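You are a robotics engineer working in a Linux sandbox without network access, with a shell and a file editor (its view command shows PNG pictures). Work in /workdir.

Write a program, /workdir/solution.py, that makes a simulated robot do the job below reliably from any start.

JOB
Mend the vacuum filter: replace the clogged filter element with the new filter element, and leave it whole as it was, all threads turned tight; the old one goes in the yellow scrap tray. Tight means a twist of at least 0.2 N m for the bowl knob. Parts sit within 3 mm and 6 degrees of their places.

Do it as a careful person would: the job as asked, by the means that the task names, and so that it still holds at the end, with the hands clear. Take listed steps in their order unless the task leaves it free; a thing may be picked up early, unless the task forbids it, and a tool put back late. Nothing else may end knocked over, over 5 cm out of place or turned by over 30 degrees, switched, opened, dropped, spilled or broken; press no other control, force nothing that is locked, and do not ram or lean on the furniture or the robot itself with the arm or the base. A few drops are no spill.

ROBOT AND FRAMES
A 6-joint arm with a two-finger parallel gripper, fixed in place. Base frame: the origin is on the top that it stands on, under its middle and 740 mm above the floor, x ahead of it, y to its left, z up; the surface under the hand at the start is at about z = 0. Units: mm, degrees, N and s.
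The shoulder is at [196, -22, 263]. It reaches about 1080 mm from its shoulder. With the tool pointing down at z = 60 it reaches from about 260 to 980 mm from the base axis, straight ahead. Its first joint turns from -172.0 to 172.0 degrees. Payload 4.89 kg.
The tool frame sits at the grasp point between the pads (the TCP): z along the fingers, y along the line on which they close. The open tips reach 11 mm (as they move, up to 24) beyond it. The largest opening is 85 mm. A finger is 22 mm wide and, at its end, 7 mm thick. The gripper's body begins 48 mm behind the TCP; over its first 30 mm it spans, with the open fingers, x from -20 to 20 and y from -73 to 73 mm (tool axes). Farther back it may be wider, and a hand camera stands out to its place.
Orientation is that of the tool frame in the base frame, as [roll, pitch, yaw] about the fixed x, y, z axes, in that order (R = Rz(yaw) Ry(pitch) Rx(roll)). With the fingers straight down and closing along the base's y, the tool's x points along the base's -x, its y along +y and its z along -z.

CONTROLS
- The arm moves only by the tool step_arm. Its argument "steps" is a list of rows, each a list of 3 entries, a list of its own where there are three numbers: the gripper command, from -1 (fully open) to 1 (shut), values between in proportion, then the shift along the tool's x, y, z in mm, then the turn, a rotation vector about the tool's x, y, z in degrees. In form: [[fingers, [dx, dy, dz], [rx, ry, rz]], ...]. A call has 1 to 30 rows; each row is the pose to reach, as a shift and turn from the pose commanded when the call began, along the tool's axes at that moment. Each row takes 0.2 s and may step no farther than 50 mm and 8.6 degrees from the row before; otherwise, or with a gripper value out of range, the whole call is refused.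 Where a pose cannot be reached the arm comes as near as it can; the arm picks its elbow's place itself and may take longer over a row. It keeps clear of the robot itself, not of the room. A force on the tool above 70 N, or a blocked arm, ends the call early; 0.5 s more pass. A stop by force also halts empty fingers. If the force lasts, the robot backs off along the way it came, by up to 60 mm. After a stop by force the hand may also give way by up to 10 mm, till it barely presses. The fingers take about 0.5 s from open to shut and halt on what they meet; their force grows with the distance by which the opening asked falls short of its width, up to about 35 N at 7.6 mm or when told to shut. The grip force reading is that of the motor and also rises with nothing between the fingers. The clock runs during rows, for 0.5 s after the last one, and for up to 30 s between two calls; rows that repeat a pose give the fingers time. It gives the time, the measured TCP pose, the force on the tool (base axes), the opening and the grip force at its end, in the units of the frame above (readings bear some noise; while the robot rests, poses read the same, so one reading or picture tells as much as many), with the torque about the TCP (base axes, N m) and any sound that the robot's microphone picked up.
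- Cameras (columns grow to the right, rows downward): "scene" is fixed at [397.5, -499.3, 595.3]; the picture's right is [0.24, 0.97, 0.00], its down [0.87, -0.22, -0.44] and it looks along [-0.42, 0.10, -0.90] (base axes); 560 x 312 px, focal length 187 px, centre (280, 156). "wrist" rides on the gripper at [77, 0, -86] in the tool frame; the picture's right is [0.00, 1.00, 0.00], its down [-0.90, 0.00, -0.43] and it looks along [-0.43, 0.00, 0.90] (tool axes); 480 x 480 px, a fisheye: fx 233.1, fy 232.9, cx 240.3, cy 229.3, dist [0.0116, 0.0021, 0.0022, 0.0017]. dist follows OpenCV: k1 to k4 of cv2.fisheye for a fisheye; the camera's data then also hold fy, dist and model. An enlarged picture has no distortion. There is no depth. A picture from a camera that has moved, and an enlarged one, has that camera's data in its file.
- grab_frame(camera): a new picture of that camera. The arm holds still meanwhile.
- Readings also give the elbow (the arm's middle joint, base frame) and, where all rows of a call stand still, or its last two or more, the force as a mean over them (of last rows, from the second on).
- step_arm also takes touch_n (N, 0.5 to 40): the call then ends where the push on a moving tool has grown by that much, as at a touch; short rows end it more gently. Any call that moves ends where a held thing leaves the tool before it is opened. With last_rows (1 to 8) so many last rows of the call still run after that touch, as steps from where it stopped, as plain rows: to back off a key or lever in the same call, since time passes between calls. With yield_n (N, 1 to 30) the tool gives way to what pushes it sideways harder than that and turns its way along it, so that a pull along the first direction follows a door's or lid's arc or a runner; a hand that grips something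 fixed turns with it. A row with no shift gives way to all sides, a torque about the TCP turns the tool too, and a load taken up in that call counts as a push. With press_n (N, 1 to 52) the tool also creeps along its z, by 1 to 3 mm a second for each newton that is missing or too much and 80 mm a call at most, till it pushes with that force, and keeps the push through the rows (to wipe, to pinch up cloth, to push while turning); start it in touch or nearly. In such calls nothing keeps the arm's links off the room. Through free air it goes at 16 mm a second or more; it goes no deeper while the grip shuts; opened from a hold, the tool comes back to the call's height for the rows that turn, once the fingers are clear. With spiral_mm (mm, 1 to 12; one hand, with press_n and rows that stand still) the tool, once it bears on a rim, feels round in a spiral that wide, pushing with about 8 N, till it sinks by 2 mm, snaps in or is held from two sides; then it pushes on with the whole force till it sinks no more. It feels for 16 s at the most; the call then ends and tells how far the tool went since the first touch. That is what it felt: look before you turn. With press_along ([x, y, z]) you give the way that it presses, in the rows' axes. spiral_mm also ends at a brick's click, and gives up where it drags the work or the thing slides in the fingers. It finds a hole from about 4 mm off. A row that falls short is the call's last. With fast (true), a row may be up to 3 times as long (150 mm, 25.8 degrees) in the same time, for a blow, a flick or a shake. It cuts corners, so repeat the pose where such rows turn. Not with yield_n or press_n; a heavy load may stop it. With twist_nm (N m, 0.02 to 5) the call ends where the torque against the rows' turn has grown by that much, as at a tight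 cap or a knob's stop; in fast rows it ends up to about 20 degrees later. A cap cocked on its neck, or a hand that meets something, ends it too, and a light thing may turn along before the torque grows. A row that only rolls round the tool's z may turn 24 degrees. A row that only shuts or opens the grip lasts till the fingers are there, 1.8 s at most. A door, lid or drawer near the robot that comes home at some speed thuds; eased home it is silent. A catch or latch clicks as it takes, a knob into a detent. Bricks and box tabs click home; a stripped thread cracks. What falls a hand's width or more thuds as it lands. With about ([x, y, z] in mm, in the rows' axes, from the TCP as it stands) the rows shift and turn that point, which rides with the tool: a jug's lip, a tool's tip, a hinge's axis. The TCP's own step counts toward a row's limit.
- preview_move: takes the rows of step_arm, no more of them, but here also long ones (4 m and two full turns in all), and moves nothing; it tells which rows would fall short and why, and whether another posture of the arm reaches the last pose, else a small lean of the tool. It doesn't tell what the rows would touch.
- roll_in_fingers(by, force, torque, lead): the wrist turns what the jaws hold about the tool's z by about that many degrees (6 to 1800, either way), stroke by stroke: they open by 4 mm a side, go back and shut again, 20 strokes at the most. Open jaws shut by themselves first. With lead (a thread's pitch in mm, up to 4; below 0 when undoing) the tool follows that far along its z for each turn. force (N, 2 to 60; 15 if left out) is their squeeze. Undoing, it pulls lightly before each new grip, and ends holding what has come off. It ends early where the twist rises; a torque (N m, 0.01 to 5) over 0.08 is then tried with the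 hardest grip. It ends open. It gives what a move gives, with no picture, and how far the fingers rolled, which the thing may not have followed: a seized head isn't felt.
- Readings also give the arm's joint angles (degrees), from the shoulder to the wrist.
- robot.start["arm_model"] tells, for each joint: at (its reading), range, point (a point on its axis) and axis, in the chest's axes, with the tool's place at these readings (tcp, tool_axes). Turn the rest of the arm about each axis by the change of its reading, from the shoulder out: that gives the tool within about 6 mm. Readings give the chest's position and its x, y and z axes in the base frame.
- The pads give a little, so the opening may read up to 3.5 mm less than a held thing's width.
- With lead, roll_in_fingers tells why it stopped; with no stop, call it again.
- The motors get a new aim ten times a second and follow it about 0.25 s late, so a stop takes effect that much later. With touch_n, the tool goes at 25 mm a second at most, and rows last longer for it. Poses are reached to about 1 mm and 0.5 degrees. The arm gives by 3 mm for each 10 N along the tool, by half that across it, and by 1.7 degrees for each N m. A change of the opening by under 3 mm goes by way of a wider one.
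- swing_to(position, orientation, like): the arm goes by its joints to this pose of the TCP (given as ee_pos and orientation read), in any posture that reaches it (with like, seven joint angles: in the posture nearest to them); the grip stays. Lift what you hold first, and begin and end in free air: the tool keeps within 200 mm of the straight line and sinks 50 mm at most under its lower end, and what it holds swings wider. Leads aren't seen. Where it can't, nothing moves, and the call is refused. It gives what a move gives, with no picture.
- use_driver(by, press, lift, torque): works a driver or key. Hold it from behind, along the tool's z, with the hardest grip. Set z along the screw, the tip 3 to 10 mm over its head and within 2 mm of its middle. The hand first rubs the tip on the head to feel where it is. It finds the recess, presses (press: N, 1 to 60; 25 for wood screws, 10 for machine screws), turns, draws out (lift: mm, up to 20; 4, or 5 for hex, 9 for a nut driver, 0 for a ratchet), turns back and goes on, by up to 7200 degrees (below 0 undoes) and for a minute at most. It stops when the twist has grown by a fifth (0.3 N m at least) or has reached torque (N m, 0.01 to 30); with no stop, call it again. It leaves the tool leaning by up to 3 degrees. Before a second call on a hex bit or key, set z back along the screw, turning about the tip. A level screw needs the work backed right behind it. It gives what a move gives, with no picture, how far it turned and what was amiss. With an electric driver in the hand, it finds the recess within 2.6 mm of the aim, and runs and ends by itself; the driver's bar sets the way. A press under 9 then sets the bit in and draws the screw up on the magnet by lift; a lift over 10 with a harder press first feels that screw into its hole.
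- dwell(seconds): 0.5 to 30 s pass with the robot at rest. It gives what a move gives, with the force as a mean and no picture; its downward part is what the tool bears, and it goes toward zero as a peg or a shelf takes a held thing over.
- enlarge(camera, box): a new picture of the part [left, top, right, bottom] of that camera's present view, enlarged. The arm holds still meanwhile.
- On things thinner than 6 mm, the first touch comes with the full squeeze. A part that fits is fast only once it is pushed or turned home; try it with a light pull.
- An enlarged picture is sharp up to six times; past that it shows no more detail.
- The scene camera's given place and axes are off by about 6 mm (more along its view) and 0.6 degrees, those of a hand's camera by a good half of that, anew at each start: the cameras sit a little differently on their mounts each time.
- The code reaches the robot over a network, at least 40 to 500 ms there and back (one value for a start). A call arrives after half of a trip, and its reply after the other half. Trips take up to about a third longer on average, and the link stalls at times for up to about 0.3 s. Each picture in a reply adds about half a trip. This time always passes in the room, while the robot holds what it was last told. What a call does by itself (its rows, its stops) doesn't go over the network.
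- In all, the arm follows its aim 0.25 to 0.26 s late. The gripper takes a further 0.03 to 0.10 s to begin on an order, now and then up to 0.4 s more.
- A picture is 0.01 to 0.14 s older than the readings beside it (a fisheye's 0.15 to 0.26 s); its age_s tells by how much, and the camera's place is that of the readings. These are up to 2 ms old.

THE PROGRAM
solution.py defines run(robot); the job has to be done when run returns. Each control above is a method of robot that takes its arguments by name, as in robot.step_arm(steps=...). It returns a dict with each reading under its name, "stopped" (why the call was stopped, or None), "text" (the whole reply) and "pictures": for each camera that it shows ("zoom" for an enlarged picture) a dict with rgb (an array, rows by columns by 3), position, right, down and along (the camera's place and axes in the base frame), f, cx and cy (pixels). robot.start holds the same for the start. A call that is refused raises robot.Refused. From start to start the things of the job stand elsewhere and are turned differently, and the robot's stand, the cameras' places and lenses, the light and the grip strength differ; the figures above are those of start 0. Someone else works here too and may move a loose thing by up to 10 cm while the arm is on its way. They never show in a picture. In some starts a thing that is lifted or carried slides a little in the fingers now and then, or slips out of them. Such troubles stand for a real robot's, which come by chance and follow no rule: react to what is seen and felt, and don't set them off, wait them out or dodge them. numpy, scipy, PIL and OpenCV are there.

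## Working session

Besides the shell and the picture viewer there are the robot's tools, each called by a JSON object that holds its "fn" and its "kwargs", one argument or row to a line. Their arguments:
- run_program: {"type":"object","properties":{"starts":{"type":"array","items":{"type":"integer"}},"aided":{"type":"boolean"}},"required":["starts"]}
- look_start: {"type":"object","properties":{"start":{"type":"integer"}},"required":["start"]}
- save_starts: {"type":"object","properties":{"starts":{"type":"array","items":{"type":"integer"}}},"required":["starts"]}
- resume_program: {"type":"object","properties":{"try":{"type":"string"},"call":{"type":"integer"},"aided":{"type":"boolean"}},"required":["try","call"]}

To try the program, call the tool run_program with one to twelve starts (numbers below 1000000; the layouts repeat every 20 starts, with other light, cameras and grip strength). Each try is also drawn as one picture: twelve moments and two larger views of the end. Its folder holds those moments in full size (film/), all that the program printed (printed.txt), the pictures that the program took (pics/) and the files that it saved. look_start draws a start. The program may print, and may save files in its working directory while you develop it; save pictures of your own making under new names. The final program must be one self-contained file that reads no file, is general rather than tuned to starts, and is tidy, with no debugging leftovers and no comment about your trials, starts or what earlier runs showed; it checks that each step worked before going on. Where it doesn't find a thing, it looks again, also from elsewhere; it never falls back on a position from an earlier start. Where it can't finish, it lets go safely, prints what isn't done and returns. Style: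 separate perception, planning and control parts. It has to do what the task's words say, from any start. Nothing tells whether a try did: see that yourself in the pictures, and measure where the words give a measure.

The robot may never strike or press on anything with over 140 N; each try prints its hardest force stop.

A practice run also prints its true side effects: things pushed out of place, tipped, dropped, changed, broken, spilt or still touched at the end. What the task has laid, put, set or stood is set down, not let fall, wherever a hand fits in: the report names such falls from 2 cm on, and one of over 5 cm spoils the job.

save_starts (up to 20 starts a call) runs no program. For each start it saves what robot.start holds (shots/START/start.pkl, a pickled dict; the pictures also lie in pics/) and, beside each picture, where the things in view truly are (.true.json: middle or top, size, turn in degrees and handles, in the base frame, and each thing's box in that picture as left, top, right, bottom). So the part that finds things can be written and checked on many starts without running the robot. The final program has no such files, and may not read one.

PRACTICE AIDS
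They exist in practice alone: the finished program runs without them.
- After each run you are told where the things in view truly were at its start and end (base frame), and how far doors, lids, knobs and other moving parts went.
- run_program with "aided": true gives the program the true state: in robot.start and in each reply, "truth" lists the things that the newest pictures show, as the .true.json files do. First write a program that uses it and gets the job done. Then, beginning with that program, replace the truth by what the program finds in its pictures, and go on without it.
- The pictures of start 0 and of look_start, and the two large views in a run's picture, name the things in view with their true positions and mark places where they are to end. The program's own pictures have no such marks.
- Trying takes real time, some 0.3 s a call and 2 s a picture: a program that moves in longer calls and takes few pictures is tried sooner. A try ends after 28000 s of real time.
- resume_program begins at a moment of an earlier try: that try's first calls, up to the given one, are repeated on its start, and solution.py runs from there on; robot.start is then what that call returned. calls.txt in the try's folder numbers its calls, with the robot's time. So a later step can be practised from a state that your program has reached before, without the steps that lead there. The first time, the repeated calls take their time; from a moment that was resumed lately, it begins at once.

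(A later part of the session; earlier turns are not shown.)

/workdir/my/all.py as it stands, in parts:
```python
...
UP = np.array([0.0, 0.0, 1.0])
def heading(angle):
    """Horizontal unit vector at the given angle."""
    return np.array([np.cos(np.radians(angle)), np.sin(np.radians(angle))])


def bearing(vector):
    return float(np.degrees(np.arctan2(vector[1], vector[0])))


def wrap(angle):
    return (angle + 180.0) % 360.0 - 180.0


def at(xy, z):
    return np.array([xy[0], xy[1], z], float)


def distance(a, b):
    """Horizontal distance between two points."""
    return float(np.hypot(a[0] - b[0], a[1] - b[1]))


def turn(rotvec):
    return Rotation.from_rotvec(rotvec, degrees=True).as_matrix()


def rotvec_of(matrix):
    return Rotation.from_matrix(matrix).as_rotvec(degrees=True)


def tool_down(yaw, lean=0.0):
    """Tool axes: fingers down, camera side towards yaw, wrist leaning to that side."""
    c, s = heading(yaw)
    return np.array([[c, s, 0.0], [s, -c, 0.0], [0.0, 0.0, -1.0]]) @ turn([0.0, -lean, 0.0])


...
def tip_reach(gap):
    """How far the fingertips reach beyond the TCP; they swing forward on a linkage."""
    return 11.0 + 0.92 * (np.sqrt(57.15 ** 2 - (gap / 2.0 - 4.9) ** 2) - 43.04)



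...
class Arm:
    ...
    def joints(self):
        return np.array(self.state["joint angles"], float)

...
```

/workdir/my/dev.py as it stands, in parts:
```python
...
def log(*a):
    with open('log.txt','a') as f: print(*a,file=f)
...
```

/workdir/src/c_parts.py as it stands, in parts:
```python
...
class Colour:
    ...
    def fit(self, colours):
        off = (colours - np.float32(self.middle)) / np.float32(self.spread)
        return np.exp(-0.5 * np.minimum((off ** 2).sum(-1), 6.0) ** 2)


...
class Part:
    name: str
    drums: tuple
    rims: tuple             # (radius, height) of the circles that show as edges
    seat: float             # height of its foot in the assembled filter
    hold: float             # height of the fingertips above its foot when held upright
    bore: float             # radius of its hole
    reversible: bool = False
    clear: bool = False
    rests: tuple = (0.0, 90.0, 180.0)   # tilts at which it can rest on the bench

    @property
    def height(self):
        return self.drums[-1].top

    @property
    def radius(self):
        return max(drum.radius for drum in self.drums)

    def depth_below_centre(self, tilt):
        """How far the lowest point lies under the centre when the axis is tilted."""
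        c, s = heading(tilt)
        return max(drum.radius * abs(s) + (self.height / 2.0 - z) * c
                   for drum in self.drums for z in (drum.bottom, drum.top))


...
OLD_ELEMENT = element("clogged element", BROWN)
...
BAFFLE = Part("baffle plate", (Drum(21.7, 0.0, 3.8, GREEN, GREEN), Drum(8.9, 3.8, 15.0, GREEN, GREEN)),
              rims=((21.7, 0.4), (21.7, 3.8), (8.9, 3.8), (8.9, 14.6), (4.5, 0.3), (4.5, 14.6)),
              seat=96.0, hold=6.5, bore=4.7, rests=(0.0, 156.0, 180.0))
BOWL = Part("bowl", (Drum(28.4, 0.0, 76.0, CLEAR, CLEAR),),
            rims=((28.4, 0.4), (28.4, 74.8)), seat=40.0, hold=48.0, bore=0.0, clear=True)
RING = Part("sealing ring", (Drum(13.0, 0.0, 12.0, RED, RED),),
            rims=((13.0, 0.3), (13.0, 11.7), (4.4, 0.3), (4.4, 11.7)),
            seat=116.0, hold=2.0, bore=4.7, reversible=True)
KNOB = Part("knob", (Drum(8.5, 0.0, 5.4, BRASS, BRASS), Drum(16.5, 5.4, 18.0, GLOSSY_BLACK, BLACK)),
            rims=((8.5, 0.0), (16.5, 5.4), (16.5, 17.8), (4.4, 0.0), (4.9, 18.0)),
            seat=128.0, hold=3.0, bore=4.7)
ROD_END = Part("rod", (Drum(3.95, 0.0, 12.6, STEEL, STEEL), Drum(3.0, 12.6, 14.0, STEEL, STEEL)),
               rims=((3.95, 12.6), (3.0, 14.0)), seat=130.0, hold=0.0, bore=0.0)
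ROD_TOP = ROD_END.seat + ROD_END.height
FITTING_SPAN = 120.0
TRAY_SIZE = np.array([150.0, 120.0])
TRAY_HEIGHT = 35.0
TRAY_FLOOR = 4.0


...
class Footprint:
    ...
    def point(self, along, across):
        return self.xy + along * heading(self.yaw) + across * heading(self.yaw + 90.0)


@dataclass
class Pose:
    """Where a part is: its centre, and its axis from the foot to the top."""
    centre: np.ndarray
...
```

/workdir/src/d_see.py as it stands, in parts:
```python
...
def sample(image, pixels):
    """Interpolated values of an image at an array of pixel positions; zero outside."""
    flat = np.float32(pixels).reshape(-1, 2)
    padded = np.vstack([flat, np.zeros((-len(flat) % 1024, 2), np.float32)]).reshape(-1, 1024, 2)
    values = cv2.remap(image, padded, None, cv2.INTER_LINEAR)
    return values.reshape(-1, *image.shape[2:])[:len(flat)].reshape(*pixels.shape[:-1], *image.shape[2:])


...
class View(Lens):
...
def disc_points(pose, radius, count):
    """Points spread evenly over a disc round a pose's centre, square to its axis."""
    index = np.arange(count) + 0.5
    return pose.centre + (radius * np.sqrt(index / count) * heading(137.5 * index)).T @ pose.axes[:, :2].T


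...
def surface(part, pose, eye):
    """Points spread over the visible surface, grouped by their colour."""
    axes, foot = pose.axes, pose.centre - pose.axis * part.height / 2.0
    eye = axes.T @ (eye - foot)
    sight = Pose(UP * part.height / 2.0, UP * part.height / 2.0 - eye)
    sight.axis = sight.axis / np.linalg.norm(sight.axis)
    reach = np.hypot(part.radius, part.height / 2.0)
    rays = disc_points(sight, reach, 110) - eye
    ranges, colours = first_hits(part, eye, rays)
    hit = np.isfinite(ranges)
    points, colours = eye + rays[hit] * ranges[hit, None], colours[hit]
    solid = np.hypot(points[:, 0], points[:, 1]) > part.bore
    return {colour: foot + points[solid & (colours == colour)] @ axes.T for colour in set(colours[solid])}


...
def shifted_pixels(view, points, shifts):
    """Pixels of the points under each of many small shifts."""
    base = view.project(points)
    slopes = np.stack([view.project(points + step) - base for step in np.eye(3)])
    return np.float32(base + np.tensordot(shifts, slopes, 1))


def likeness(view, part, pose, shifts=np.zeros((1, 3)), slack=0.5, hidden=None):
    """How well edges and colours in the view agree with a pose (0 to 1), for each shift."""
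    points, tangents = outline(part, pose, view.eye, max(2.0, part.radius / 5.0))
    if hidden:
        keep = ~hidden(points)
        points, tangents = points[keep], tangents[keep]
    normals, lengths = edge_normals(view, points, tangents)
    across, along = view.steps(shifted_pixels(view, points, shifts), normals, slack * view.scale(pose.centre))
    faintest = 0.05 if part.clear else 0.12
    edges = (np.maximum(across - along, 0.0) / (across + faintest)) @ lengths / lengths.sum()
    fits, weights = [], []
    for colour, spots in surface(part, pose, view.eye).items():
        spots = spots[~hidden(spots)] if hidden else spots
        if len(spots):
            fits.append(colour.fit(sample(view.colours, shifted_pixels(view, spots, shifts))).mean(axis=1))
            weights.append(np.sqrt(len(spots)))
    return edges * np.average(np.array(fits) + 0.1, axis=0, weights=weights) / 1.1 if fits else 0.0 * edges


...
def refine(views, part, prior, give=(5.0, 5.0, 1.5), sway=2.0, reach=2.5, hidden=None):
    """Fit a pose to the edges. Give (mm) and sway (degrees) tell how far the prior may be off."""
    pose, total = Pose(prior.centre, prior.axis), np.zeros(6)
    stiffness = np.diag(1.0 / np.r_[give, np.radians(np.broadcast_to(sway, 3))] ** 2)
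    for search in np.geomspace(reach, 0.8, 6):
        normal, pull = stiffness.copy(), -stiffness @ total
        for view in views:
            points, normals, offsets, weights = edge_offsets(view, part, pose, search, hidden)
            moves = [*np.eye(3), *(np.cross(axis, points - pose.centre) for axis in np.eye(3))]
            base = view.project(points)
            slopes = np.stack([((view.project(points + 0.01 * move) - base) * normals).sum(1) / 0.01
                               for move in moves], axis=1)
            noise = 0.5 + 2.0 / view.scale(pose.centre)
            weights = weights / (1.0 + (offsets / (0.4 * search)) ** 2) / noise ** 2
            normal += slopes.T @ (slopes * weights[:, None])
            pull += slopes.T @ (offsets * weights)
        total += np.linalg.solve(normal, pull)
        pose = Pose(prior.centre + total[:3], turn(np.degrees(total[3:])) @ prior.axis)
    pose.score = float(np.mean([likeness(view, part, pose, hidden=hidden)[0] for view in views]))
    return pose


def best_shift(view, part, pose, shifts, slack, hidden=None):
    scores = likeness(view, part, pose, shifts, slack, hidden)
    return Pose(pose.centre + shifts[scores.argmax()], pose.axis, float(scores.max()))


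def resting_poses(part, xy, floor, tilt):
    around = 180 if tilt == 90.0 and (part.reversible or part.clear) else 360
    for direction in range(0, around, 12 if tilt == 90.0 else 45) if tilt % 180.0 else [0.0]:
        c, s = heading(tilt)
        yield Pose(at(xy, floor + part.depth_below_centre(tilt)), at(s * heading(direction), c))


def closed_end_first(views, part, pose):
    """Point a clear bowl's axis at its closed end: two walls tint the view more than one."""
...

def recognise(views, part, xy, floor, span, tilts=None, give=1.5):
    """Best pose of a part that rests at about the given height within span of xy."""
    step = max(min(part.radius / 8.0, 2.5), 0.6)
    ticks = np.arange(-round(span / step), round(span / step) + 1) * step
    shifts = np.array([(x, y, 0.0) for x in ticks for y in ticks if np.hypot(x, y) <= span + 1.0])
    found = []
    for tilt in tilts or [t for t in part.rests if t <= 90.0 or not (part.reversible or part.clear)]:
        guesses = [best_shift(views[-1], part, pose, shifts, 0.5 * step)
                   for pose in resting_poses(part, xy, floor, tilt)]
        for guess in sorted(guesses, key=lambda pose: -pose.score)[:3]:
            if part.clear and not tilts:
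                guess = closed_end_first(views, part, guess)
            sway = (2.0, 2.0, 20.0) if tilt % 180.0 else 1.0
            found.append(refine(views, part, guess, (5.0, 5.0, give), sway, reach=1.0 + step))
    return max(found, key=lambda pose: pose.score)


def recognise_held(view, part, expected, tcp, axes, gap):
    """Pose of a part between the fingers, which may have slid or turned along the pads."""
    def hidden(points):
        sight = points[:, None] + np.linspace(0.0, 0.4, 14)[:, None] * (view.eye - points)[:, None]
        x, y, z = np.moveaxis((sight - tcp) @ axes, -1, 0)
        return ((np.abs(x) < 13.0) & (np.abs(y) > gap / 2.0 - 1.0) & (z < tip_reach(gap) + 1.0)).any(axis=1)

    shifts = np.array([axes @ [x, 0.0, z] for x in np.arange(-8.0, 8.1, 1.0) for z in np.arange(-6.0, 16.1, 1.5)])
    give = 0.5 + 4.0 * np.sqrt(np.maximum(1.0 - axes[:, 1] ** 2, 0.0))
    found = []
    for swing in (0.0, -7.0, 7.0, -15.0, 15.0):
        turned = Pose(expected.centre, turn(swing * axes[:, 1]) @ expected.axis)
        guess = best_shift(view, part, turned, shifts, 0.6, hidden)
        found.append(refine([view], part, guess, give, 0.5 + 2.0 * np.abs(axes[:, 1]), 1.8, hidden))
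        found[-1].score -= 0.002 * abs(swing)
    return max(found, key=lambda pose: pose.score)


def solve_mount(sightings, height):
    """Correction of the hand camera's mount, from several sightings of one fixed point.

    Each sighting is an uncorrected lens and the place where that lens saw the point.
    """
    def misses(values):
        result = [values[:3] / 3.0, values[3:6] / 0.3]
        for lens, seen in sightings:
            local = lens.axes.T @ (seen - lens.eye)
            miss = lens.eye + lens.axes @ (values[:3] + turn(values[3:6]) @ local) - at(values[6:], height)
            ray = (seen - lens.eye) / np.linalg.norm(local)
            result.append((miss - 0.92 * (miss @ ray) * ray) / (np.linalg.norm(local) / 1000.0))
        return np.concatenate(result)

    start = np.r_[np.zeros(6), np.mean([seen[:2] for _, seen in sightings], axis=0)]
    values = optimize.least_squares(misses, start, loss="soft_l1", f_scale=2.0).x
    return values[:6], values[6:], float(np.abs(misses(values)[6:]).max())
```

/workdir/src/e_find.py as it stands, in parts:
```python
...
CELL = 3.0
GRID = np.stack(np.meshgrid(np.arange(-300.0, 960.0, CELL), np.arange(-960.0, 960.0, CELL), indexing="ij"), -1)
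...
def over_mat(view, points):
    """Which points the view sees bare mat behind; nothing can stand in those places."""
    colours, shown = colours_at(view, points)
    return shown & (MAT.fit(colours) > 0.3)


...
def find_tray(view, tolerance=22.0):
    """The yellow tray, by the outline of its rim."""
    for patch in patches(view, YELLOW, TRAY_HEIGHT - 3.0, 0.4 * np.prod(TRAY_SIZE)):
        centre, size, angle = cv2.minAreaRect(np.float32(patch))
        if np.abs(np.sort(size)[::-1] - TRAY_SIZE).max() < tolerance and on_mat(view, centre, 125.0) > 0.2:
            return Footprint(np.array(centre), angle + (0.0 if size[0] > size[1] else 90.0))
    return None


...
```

```bash
cd /workdir; python3 - <<'E'
p='/workdir/src/c_parts.py'; s=open(p).read()
s=s.replace('''    rests: tuple = (0.0, 90.0, 180.0)   # tilts at which it can rest on the bench
''','''    rests: tuple = (0.0, 90.0, 180.0)   # tilts at which it can rest on the bench
    rights_from: float = 3.0            # tilt from which it safely settles on its foot
''')
s=s.replace('''    def depth_below_centre(self, tilt):''','''    @property
    def reach(self):
        """Radius of the ball round its centre that holds it."""
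        return float(np.hypot(self.radius, self.height / 2.0))

    def rest_near(self, tilt):
        return min(self.rests, key=lambda rest: abs(rest - tilt))

    def depth_below_centre(self, tilt):''')
s=s.replace("rests=(0.0, 156.0, 180.0))","rests=(0.0, 156.0, 180.0), rights_from=68.0)")
s=s.replace('''FITTING_SPAN = 120.0
''','''THREAD_PITCH = 1.25
THREAD_START = 135.5        # height of the knob's foot where it meets the thread
PLATE_SIZE, PLATE_TOP = np.array([150.0, 100.0]), 10.0
BODY_SIZE, BODY_TOP = np.array([84.0, 84.0]), 40.0
FITTING_SPAN = 120.0
''')
s=s.replace('''TRAY_SIZE = np.array([150.0, 120.0])
TRAY_HEIGHT = 35.0
TRAY_FLOOR = 4.0
''','''TRAY_SIZE, TRAY_TOP, TRAY_FLOOR = np.array([150.0, 120.0]), 35.0, 4.0
''')
s=s.replace('''heading(self.yaw + 90.0)
''','''heading(self.yaw + 90.0)

    def covers(self, xy, size):
        offset = xy[:2] - self.xy
        return bool((np.abs([offset @ heading(self.yaw), offset @ heading(self.yaw + 90.0)]) < size / 2.0).all())
''')
open(p,'w').write(s)
p='/workdir/src/e_find.py'; s=open(p).read(); s=s.replace("TRAY_HEIGHT","TRAY_TOP"); open(p,'w').write(s)
p='/workdir/src/d_see.py'; s=open(p).read()
s=s.replace('''    reach = np.hypot(part.radius, part.height / 2.0)
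    rays = disc_points(sight, reach, 110) - eye''','''    rays = disc_points(sight, part.reach, 110) - eye''')
i=s.index("def recognise_held"); j=s.index("def solve_mount")
open('/workdir/my/held_src.txt','w').write(s[i:j])
s=s[:i]+s[j:]
s=s.replace(", hidden=None","").replace(", hidden=hidden","").replace(", hidden)",")")
s=s.replace('''    if hidden:
        keep = ~hidden(points)
        points, tangents = points[keep], tangents[keep]
''','').replace('''        spots = spots[~hidden(spots)] if hidden else spots
        if len(spots):
            fits.append(colour.fit(sample(view.colours, shifted_pixels(view, spots, shifts))).mean(axis=1))
            weights.append(np.sqrt(len(spots)))
''','''        fits.append(colour.fit(sample(view.colours, shifted_pixels(view, spots, shifts))).mean(axis=1))
        weights.append(np.sqrt(len(spots)))
''').replace('''    if hidden:
        weights = weights * ~hidden(points)
''','')
i=s.index("def best_shift"); j=s.index("def resting_poses")
s=s[:i]+'''def best_shift(view, part, pose, span):
    """The pose, moved level by up to span to where it suits the view best."""
    step = max(min(part.radius / 8.0, 2.5), 0.6)
    ticks = np.arange(-round(span / step), round(span / step) + 1) * step
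    shifts = np.array([(x, y, 0.0) for x in ticks for y in ticks if np.hypot(x, y) <= span + 1.0])
    scores = likeness(view, part, pose, shifts, 0.5 * step)
    return Pose(pose.centre + shifts[scores.argmax()], pose.axis, float(scores.max()))


def settle(views, part, guess, give):
    """Refine a resting pose whose height is known to within give."""
    sway = (2.0, 2.0, 20.0) if part.rest_near(guess.tilt) % 180.0 else 1.0
    return refine(views, part, guess, (5.0, 5.0, give), sway, reach=min(1.0 + part.radius / 8.0, 3.5))


def confirm(views, part, expected, span, give=1.5):
    """Pose of a part that should rest as expected, within span of the expected place."""
    return settle(views, part, best_shift(views[-1], part, expected, span), give)


'''+s[j:]
i=s.index("def recognise("); j=s.index("def solve_mount")
s=s[:i]+'''def recognise(views, part, xy, floor, span, give=1.5):
    """Best pose of a part that rests in any way at about the given height, within span of xy."""
    found = []
    for tilt in [tilt for tilt in part.rests if tilt <= 90.0 or not (part.reversible or part.clear)]:
        guesses = [best_shift(views[-1], part, pose, span) for pose in resting_poses(part, xy, floor, tilt)]
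        for guess in sorted(guesses, key=lambda pose: -pose.score)[:3]:
            guess = closed_end_first(views, part, guess) if part.clear else guess
            found.append(settle(views, part, guess, give))
    return max(found, key=lambda pose: pose.score)


'''+s[j:]
open(p,'w').write(s)
E
grep -n hidden src/d_see.py
cat > src/f_plan.py <<'E'


# ======================================================================================
# Planning: the arm's geometry
# ======================================================================================

@dataclass
class Hand:
    """A pose of the tool, which leans, if at all, to or away from its camera's side."""
    position: np.ndarray
    yaw: float
    lean: float = 0.0

    @property
    def axes(self):
        return tool_down(self.yaw, self.lean)

    @property
    def wrist(self):
        return self.position - 242.0 * self.axes[:, 2]

    def at_height(self, z):
        return Hand(at(self.position, z), self.yaw, self.lean)

    def raised(self, length):
        return self.at_height(self.position[2] + length)

    def backed(self, length):
        return Hand(self.position - length * self.axes[:, 2], self.yaw, self.lean)


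class Kinematics:
    """Joint geometry, from the arm model that the robot reports."""

    SWIVEL_RANGE = (-101.0, 100.0)      # beyond this the arm comes close to the robot's mast

    def __init__(self, start):
        self.model = start["arm_model"]
        self.chest = np.array(start["chest position"], float)
        points = np.array(self.model["point"], float)
        self.pivot = points[0, :2] + self.chest[:2]
        self.side = abs((points[6] - points[0]) @ np.array(self.model["axis"][1], float))

    def forward(self, joints):
        position = np.array(self.model["tcp"], float)
        axes = np.array(self.model["tool_axes"], float).T
        for i in reversed(range(len(joints))):
            step = turn(np.array(self.model["axis"][i]) * (joints[i] - self.model["at"][i]))
            position = step @ (position - self.model["point"][i]) + self.model["point"][i]
            axes = step @ axes
        return position + self.chest, turn(rotvec_of(axes))

    def polar(self, xy):
        """First joint's angle and forward reach that put an upright tool over xy."""
        dx, dy = xy[0] - self.pivot[0], xy[1] - self.pivot[1]
        reach = np.sqrt(np.maximum(dx ** 2 + dy ** 2 - self.side ** 2, 1.0))
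        return np.degrees(np.arctan2(dy, dx) - np.arctan2(self.side, reach)), reach

    def cartesian(self, swivel, reach):
        return self.pivot + reach * heading(swivel) + self.side * heading(swivel + 90.0)

    def roll(self, xy, yaw):
        """Last joint's angle for a tool over xy with its camera towards yaw."""
        return float(wrap(self.polar(xy)[0] + 180.0 - yaw))

    def upright(self, xy, z, roll=0.0):
        return Hand(at(xy, z), float(self.polar(xy)[0] + 180.0 - roll))

    def viewpoint(self, xy, z, ahead=0.0):
        """An upright hand within easy reach, as near as can be to some way ahead of xy."""
        swivel, reach = self.polar(xy)
        return self.upright(self.cartesian(np.clip(swivel, *self.SWIVEL_RANGE),
                                           np.clip(reach + ahead, 290.0, 800.0)), z)

    def arc(self, start, end, step=40.0):
        """A path round the base that keeps the last joint away from its stops."""
        ends = np.array([[*self.polar(hand.position), hand.position[2], self.roll(hand.position, hand.yaw),
                          hand.lean] for hand in (start, end)])
        change = ends[1] - ends[0]
        length = np.linalg.norm([np.radians(change[0]) * (ends[:, 1].max() + 50.0), change[1], change[2]])
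        count = int(max(1, np.ceil(length / step), np.ceil(np.hypot(change[0] - change[3], change[4]) / 7.5)))
        return [Hand(at(self.cartesian(swivel, reach), z), swivel + 180.0 - roll, lean)
                for swivel, reach, z, roll, lean in np.linspace(*ends, count + 1)[1:-1]] + [end]

    def balls(self, hand, gap):
        """Balls (x, y, z, radius) that fill the fingers, the gripper, its camera and the wrist."""
        tip, half = tip_reach(gap), gap / 2.0
        finger = [(x, half + radius, tip - back, radius) for x in (-7.0, 0.0, 7.0)
                  for back, radius in ((3.5, 3.5), (11.0, 4.0), (20.0, 5.0), (30.0, 7.0))]
        finger += [(0.0, half + 14.0, tip - 48.0, 15.0), (0.0, max(half + 10.0, 43.0), -65.0, 20.0)]
        local = np.array([*finger, *((x, -y, z, radius) for x, y, z, radius in finger),
                          (0, 0, -68, 20), (0, 0, -115, 42), (0, 0, -165, 45), (0, 0, -210, 50), (0, 0, -242, 58),
                          (45, 0, -115, 25), (80, 0, -98, 24)], float)
        axes, wrist = hand.axes, hand.wrist
        sideways = at(heading(self.polar(wrist)[0] + 90.0), 0.0)
        knuckle = np.cross(sideways, axes[:, 2])
        knuckle = wrist + 100.0 * knuckle / np.linalg.norm(knuckle)
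        housings = [[*(knuckle - length * sideways), 60.0] for length in (-15.0, 60.0, 135.0)]
        return np.vstack([np.c_[hand.position + local[:, :3] @ axes.T, local[:, 3]], housings])


# ======================================================================================
# Planning: what stands on the bench
# ======================================================================================

def block(xy, top, margin=0.0, size=(0.0, 0.0), yaw=0.0):
    """An upright obstacle: a rectangle, grown by a margin all round."""
    return np.array([xy[0], xy[1], *heading(yaw), size[0] / 2.0, size[1] / 2.0, margin, top])


def clearances(blocks, balls):
    """Distance from each ball to the nearest block."""
    x, y, c, s, half_length, half_width, margin, top = blocks.T
    dx, dy = balls[:, :1] - x, balls[:, 1:2] - y
    beside = np.hypot(np.maximum(np.abs(dx * c + dy * s) - half_length, 0.0),
                      np.maximum(np.abs(dy * c - dx * s) - half_width, 0.0)) - margin
    return np.hypot(np.maximum(beside, 0.0), np.maximum(balls[:, 2:3] - top, 0.0)).min(axis=1) - balls[:, 3]


class Bench:
    """What is known about the filter, the tray and the loose parts."""

    def __init__(self):
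        self.head = None
        self.tray = None
        self.stack = {OLD_ELEMENT, BAFFLE, BOWL, RING, KNOB}
        self.loose = {}
        self.overview = None

    def blocks(self, without=None):
        head, tray = self.head, self.tray
        blocks = [block(head.xy, PLATE_TOP, size=PLATE_SIZE, yaw=head.yaw),
                  block(head.xy, BODY_TOP, size=BODY_SIZE, yaw=head.yaw),
                  block(head.xy, 34.0, 9.0, (FITTING_SPAN, 0.0), head.yaw),
                  block(head.xy, ROD_TOP, ROD_END.radius)]
        blocks += [block(head.xy, part.seat + part.height, part.radius) for part in self.stack - {without}]
        length, width = TRAY_SIZE - 7.0
        for side in (-0.5, 0.5):
            blocks.append(block(tray.point(side * length, 0.0), TRAY_TOP, 4.0, (0.0, width), tray.yaw))
            blocks.append(block(tray.point(0.0, side * width), TRAY_TOP, 4.0, (length, 0.0), tray.yaw))
        for part, pose in self.loose.items():
            if part is not without:
                top = pose.centre[2] + part.depth_below_centre(180.0 - pose.tilt)
                blocks.append(block(pose.centre, top, 0.0, (part.height, 2.0 * part.radius), bearing(pose.axis))
                              if abs(pose.axis[2]) < 0.7 else block(pose.centre, top, part.radius))
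        return np.array(blocks)

    def floors(self, xy):
        """Heights on which a part may rest at xy."""
        if self.head.covers(xy, BODY_SIZE + 10.0):
            return [BODY_TOP, PLATE_TOP]
        if self.head.covers(xy, PLATE_SIZE + 10.0):
            return [PLATE_TOP, 0.0]
        return [TRAY_FLOOR] if self.tray.covers(xy, TRAY_SIZE) else [0.0, 6.0]

    def unseen(self, balls):
        """Share of the low balls whose place the overview has not shown to be empty."""
        bottoms = balls[:, :3] - balls[:, 3:] * UP
        return float(np.mean((bottoms[:, 2] < 200.0) & ~over_mat(self.overview, bottoms)))

    def free_spots(self, part, origin, kin):
        """Places on bare mat with room for the part, each with a merit."""
        bare = over_mat(self.overview, np.dstack([GRID, np.zeros(GRID.shape[:2])]))
        bare = ndimage.binary_opening(ndimage.binary_closing(bare), iterations=3)
        border = cv2.convexHull(np.float32(GRID[bare]))
        room = (ndimage.distance_transform_edt(bare) * CELL)[::6, ::6].ravel()
        spots = GRID[::6, ::6].reshape(-1, 2)
        spots, room = spots[room > part.reach + 10.0], room[room > part.reach + 10.0]
        apart = clearances(self.blocks(part), np.c_[spots, np.zeros(len(spots)), np.full(len(spots), part.radius)])
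        swivel, reach = kin.polar(spots.T)
        good = (apart > 30.0) & (swivel > kin.SWIVEL_RANGE[0] + 2.0) & (reach > 320.0) & (reach < 760.0)
        inland = [cv2.pointPolygonTest(border, tuple(spot), True) for spot in spots.tolist()]
        merit = (0.5 * np.minimum(room, 70.0) + 0.5 * np.minimum(apart, 60.0) + 0.15 * np.minimum(inland, 220.0)
                 - 0.15 * np.linalg.norm(spots - self.head.xy, axis=1)
                 - 0.15 * np.linalg.norm(spots - origin[:2], axis=1))
        chosen = []
        for index in np.flatnonzero(good)[np.argsort(-merit[good])]:
            if len(chosen) < 30 and all(distance(spots[index], other) > 30.0 for _, other in chosen):
                chosen.append((merit[index], spots[index]))
        return chosen


# ======================================================================================
# Planning: grasps and set-downs
# ======================================================================================

MAX_LEAN = 45.5
LEANS = (0.0, 9.0, -9.0, 18.0, -18.0, 30.0, -30.0, MAX_LEAN, -MAX_LEAN)
CLEAR_HEIGHT = ROD_TOP + 18.0       # nothing on the bench near the work reaches this high


@dataclass
class Grasp:
    hand: Hand
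    held: Pose              # the part's pose in the tool's frame
    width: float            # the part's width between the pads
    opening: float
    release_lean: float = 0.0
    direct: bool = True     # the part is upright and can go on the rod as it is held
    merit: float = 0.0


@dataclass
class Placing:
    hand: Hand
    pose: Pose
    merit: float


def upright_grasp(part, centre, yaw, play=22.0):
    width = 2.0 * max(drum.radius for drum in part.drums if drum.top > part.hold)
    held = Pose(np.array([0.0, 0.0, tip_reach(width) + part.hold - part.height / 2.0]), -UP)
    return Grasp(Hand(centre + held.centre[2] * UP, yaw), held, width, min(width + play, 85.0))


def pinch(part, axis, leans):
    """Where in the tool's frame to hold a part's centre, and its width there.

    The pads are to cover as much of the line of contact as the floor allows at each lean.
    """
    tilts = [Pose(UP, tool_down(0.0, lean) @ axis).tilt for lean in leans]
    drums = [drum for drum in part.drums if max(tilts) > 5.0 or drum.top > part.hold]
    radius = max(drum.radius for drum in drums)
    ledge = max([0.0] + [drum.top for drum in part.drums if drum.radius > radius])
    drums = [drum for drum in drums if drum.radius > radius - 1.0]
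    width = part.height if abs(axis[1]) > 0.5 else 2.0 * radius
    tip = tip_reach(width)
    line = np.linspace(drums[0].bottom, drums[-1].top, 25) - part.height / 2.0
    x, z = (grid.ravel() for grid in np.meshgrid(np.arange(-24.0, 25.0), np.arange(-8.0, 52.0)))
    on_pad = ((np.abs(x[:, None] + line * axis[0]) < 9.5)
              & (np.abs(z[:, None] + line * axis[2] - (tip - 17.5)) < 16.0))
    covered = on_pad.mean(axis=1) * np.ptp(line)
    above_floor = np.min([part.depth_below_centre(tilt) - ledge + (z - tip) * c + x * s - 11.0 * abs(s)
                          for tilt, (c, s) in zip(tilts, map(heading, leans))], axis=0)
    merit = np.minimum(covered, 22.0) + 0.4 * np.minimum(above_floor, 6.0) - 0.25 * np.hypot(x, z - tip + 12.0)
    merit[(above_floor < 2.0) | (covered < 3.0) | (z < part.reach - 44.0)] = -np.inf
    best = merit.argmax()
    return (np.array([x[best], 0.0, z[best]]), width) if np.isfinite(merit[best]) else None


def ways_to_hold(part, pose, righting):
    """Yaw, lean, lean at release, the part's axis in the tool's frame, and the way's worth."""
    tilt = part.rest_near(pose.tilt)
    lower = max([0.0] + [rest for rest in part.rests if rest < tilt])
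    slack = 3.0 if lower else part.rights_from
    if tilt % 180.0:
        along = bearing(pose.axis)
        planes = [(along, tilt), (along + 180.0, -tilt)]
        planes += [(yaw, -signed) for yaw, signed in planes if part.reversible]
    else:
        planes = list(product(np.arange(0.0, 360.0, 15.0), {tilt, -tilt}))
    for (yaw, signed), lean in product(planes, LEANS):
        c, s = heading(signed - lean)
        axis = np.array([s, 0.0, -c])
        yield yaw, lean, lean, axis, 0.0
        swing = min(tilt - lower, MAX_LEAN + lean * np.sign(signed))
        if righting and tilt and tilt - lower - swing <= slack:
            yield yaw, lean, lean - np.sign(signed) * swing, axis, 80.0
    if tilt == 90.0:
        for side, lean in product((-1.0, 1.0), LEANS):
            yield bearing(pose.axis) + 90.0 * side, lean, 0.0, np.array([0.0, side, 0.0]), -15.0


class Planner:
    def __init__(self, kin, bench):
        self.kin, self.bench = kin, bench

    def rate(self, hand, gap, blocks):
        """Merit of a hand pose and of the way in to it; minus infinity if it hits something."""
        balls = self.kin.balls(hand, gap)
        backward = np.r_[-hand.axes[:, 2], 0.0]
        room = clearances(blocks, np.vstack([balls + length * backward for length in (0.0, 25.0, 50.0)])).min()
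        swivel, reach = self.kin.polar(hand.wrist)
        roll = abs(self.kin.roll(hand.wrist, hand.yaw))
        if room < 0.5 or roll > 155.0 or not 230.0 < reach < 900.0:
            return -np.inf
        narrow = clearances(blocks, balls[balls[:, 3] > 10.0]).min()
        return (6.0 * np.log(min(room, 15.0) * min(narrow, 45.0)) - 0.04 * roll - 0.35 * abs(hand.lean)
                - 3.0 * max(self.kin.SWIVEL_RANGE[0] - swivel, 0.0) - 15.0 * self.bench.unseen(balls))

    def grasps(self, part, pose, righting=True):
        """Grasps of a loose part, best first. One that rights a fallen part beats one that moves it."""
        blocks, pinches, found = self.bench.blocks(part), {}, []
        level = self.stands_level(part, pose, blocks)
        for yaw, lean, release_lean, axis, worth in ways_to_hold(part, pose, righting):
            if lean == 0.0 and pose.tilt < 10.0:
                grasp = upright_grasp(part, pose.centre, yaw)
                held, width, direct = grasp.held, grasp.width, level
            else:
                key = (lean, release_lean, *axis)
                if key not in pinches:
                    pinches[key] = pinch(part, axis, (lean, release_lean))
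                if pinches[key] is None:
                    continue
                held, width, direct = Pose(pinches[key][0], axis), pinches[key][1], False
            hand = Hand(pose.centre - tool_down(yaw, lean) @ held.centre, yaw, lean)
            for play, cost in ((22.0, 0.0), (9.0, 6.0)):
                opening = min(width + play, 85.0)
                merit = self.rate(hand, opening, blocks) + worth + 60.0 * direct - cost
                if np.isfinite(merit):
                    found.append(Grasp(hand, held, width, opening, release_lean, direct, merit))
        return sorted(found, key=lambda grasp: -grasp.merit)

    @staticmethod
    def stands_level(part, pose, blocks):
        """False for a part that may be propped up on something."""
        foot = pose.centre[2] - part.height / 2.0
        return foot < 9.0 and clearances(blocks, np.array([[*pose.centre[:2], 0.0, part.radius]]))[0] > 2.0

    def placings(self, part, grasp, spots, floor=0.0):
        """Ways to set the grasped part down on one of the spots, best first."""
        blocks, found = self.bench.blocks(part), []
        for (worth, xy), yaw in product(spots, np.arange(0.0, 360.0, 22.5)):
            axes = tool_down(yaw, grasp.release_lean)
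            pose = Pose(UP, axes @ grasp.held.axis)
            pose.centre = at(xy, floor + part.depth_below_centre(pose.tilt))
            hand = Hand(pose.centre - axes @ grasp.held.centre, yaw, grasp.release_lean)
            merit = 0.5 * worth + self.rate(hand, min(grasp.width + 22.0, 85.0), blocks)
            if np.isfinite(merit):
                if part.rest_near(pose.tilt) % 180.0 and not floor:
                    merit += self.rate_next_grasp(pose, grasp.opening, blocks)
                found.append(Placing(hand, pose, merit))
        return sorted(found, key=lambda placing: -placing.merit)

    def rate_next_grasp(self, pose, gap, blocks):
        """Room for the leaning grasp that is to right a part which is set down lying."""
        along = bearing(pose.axis)
        return max(-60.0, *(self.rate(Hand(pose.centre, yaw, lean).backed(10.0), gap, blocks)
                            for yaw, lean in ((along, MAX_LEAN), (along + 180.0, -MAX_LEAN))))

    def carrying_height(self, part, grasp, start, end):
        """Lowest height of the TCP at which a held part passes safely from one pose to another."""
        blocks = self.bench.blocks(part)
        drop = max(part.depth_below_centre(Pose(UP, hand.axes @ grasp.held.axis).tilt)
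                   - (hand.axes @ grasp.held.centre)[2] for hand in (start, end))
        for bottom in (35.0, 60.0, 100.0):
            path = self.kin.arc(start.at_height(bottom + drop), end.at_height(bottom + drop), 20.0)
            load = np.array([[*(hand.position + hand.axes @ grasp.held.centre), part.reach] for hand in path])
            balls = np.vstack([load, *(self.kin.balls(hand, grasp.width) for hand in path)])
            if clearances(blocks, balls).min() > 10.0 and (bottom > 50.0 or self.bench.unseen(load) < 0.5):
                return bottom + drop
        return CLEAR_HEIGHT + drop
E
```

```text
(no output)
```

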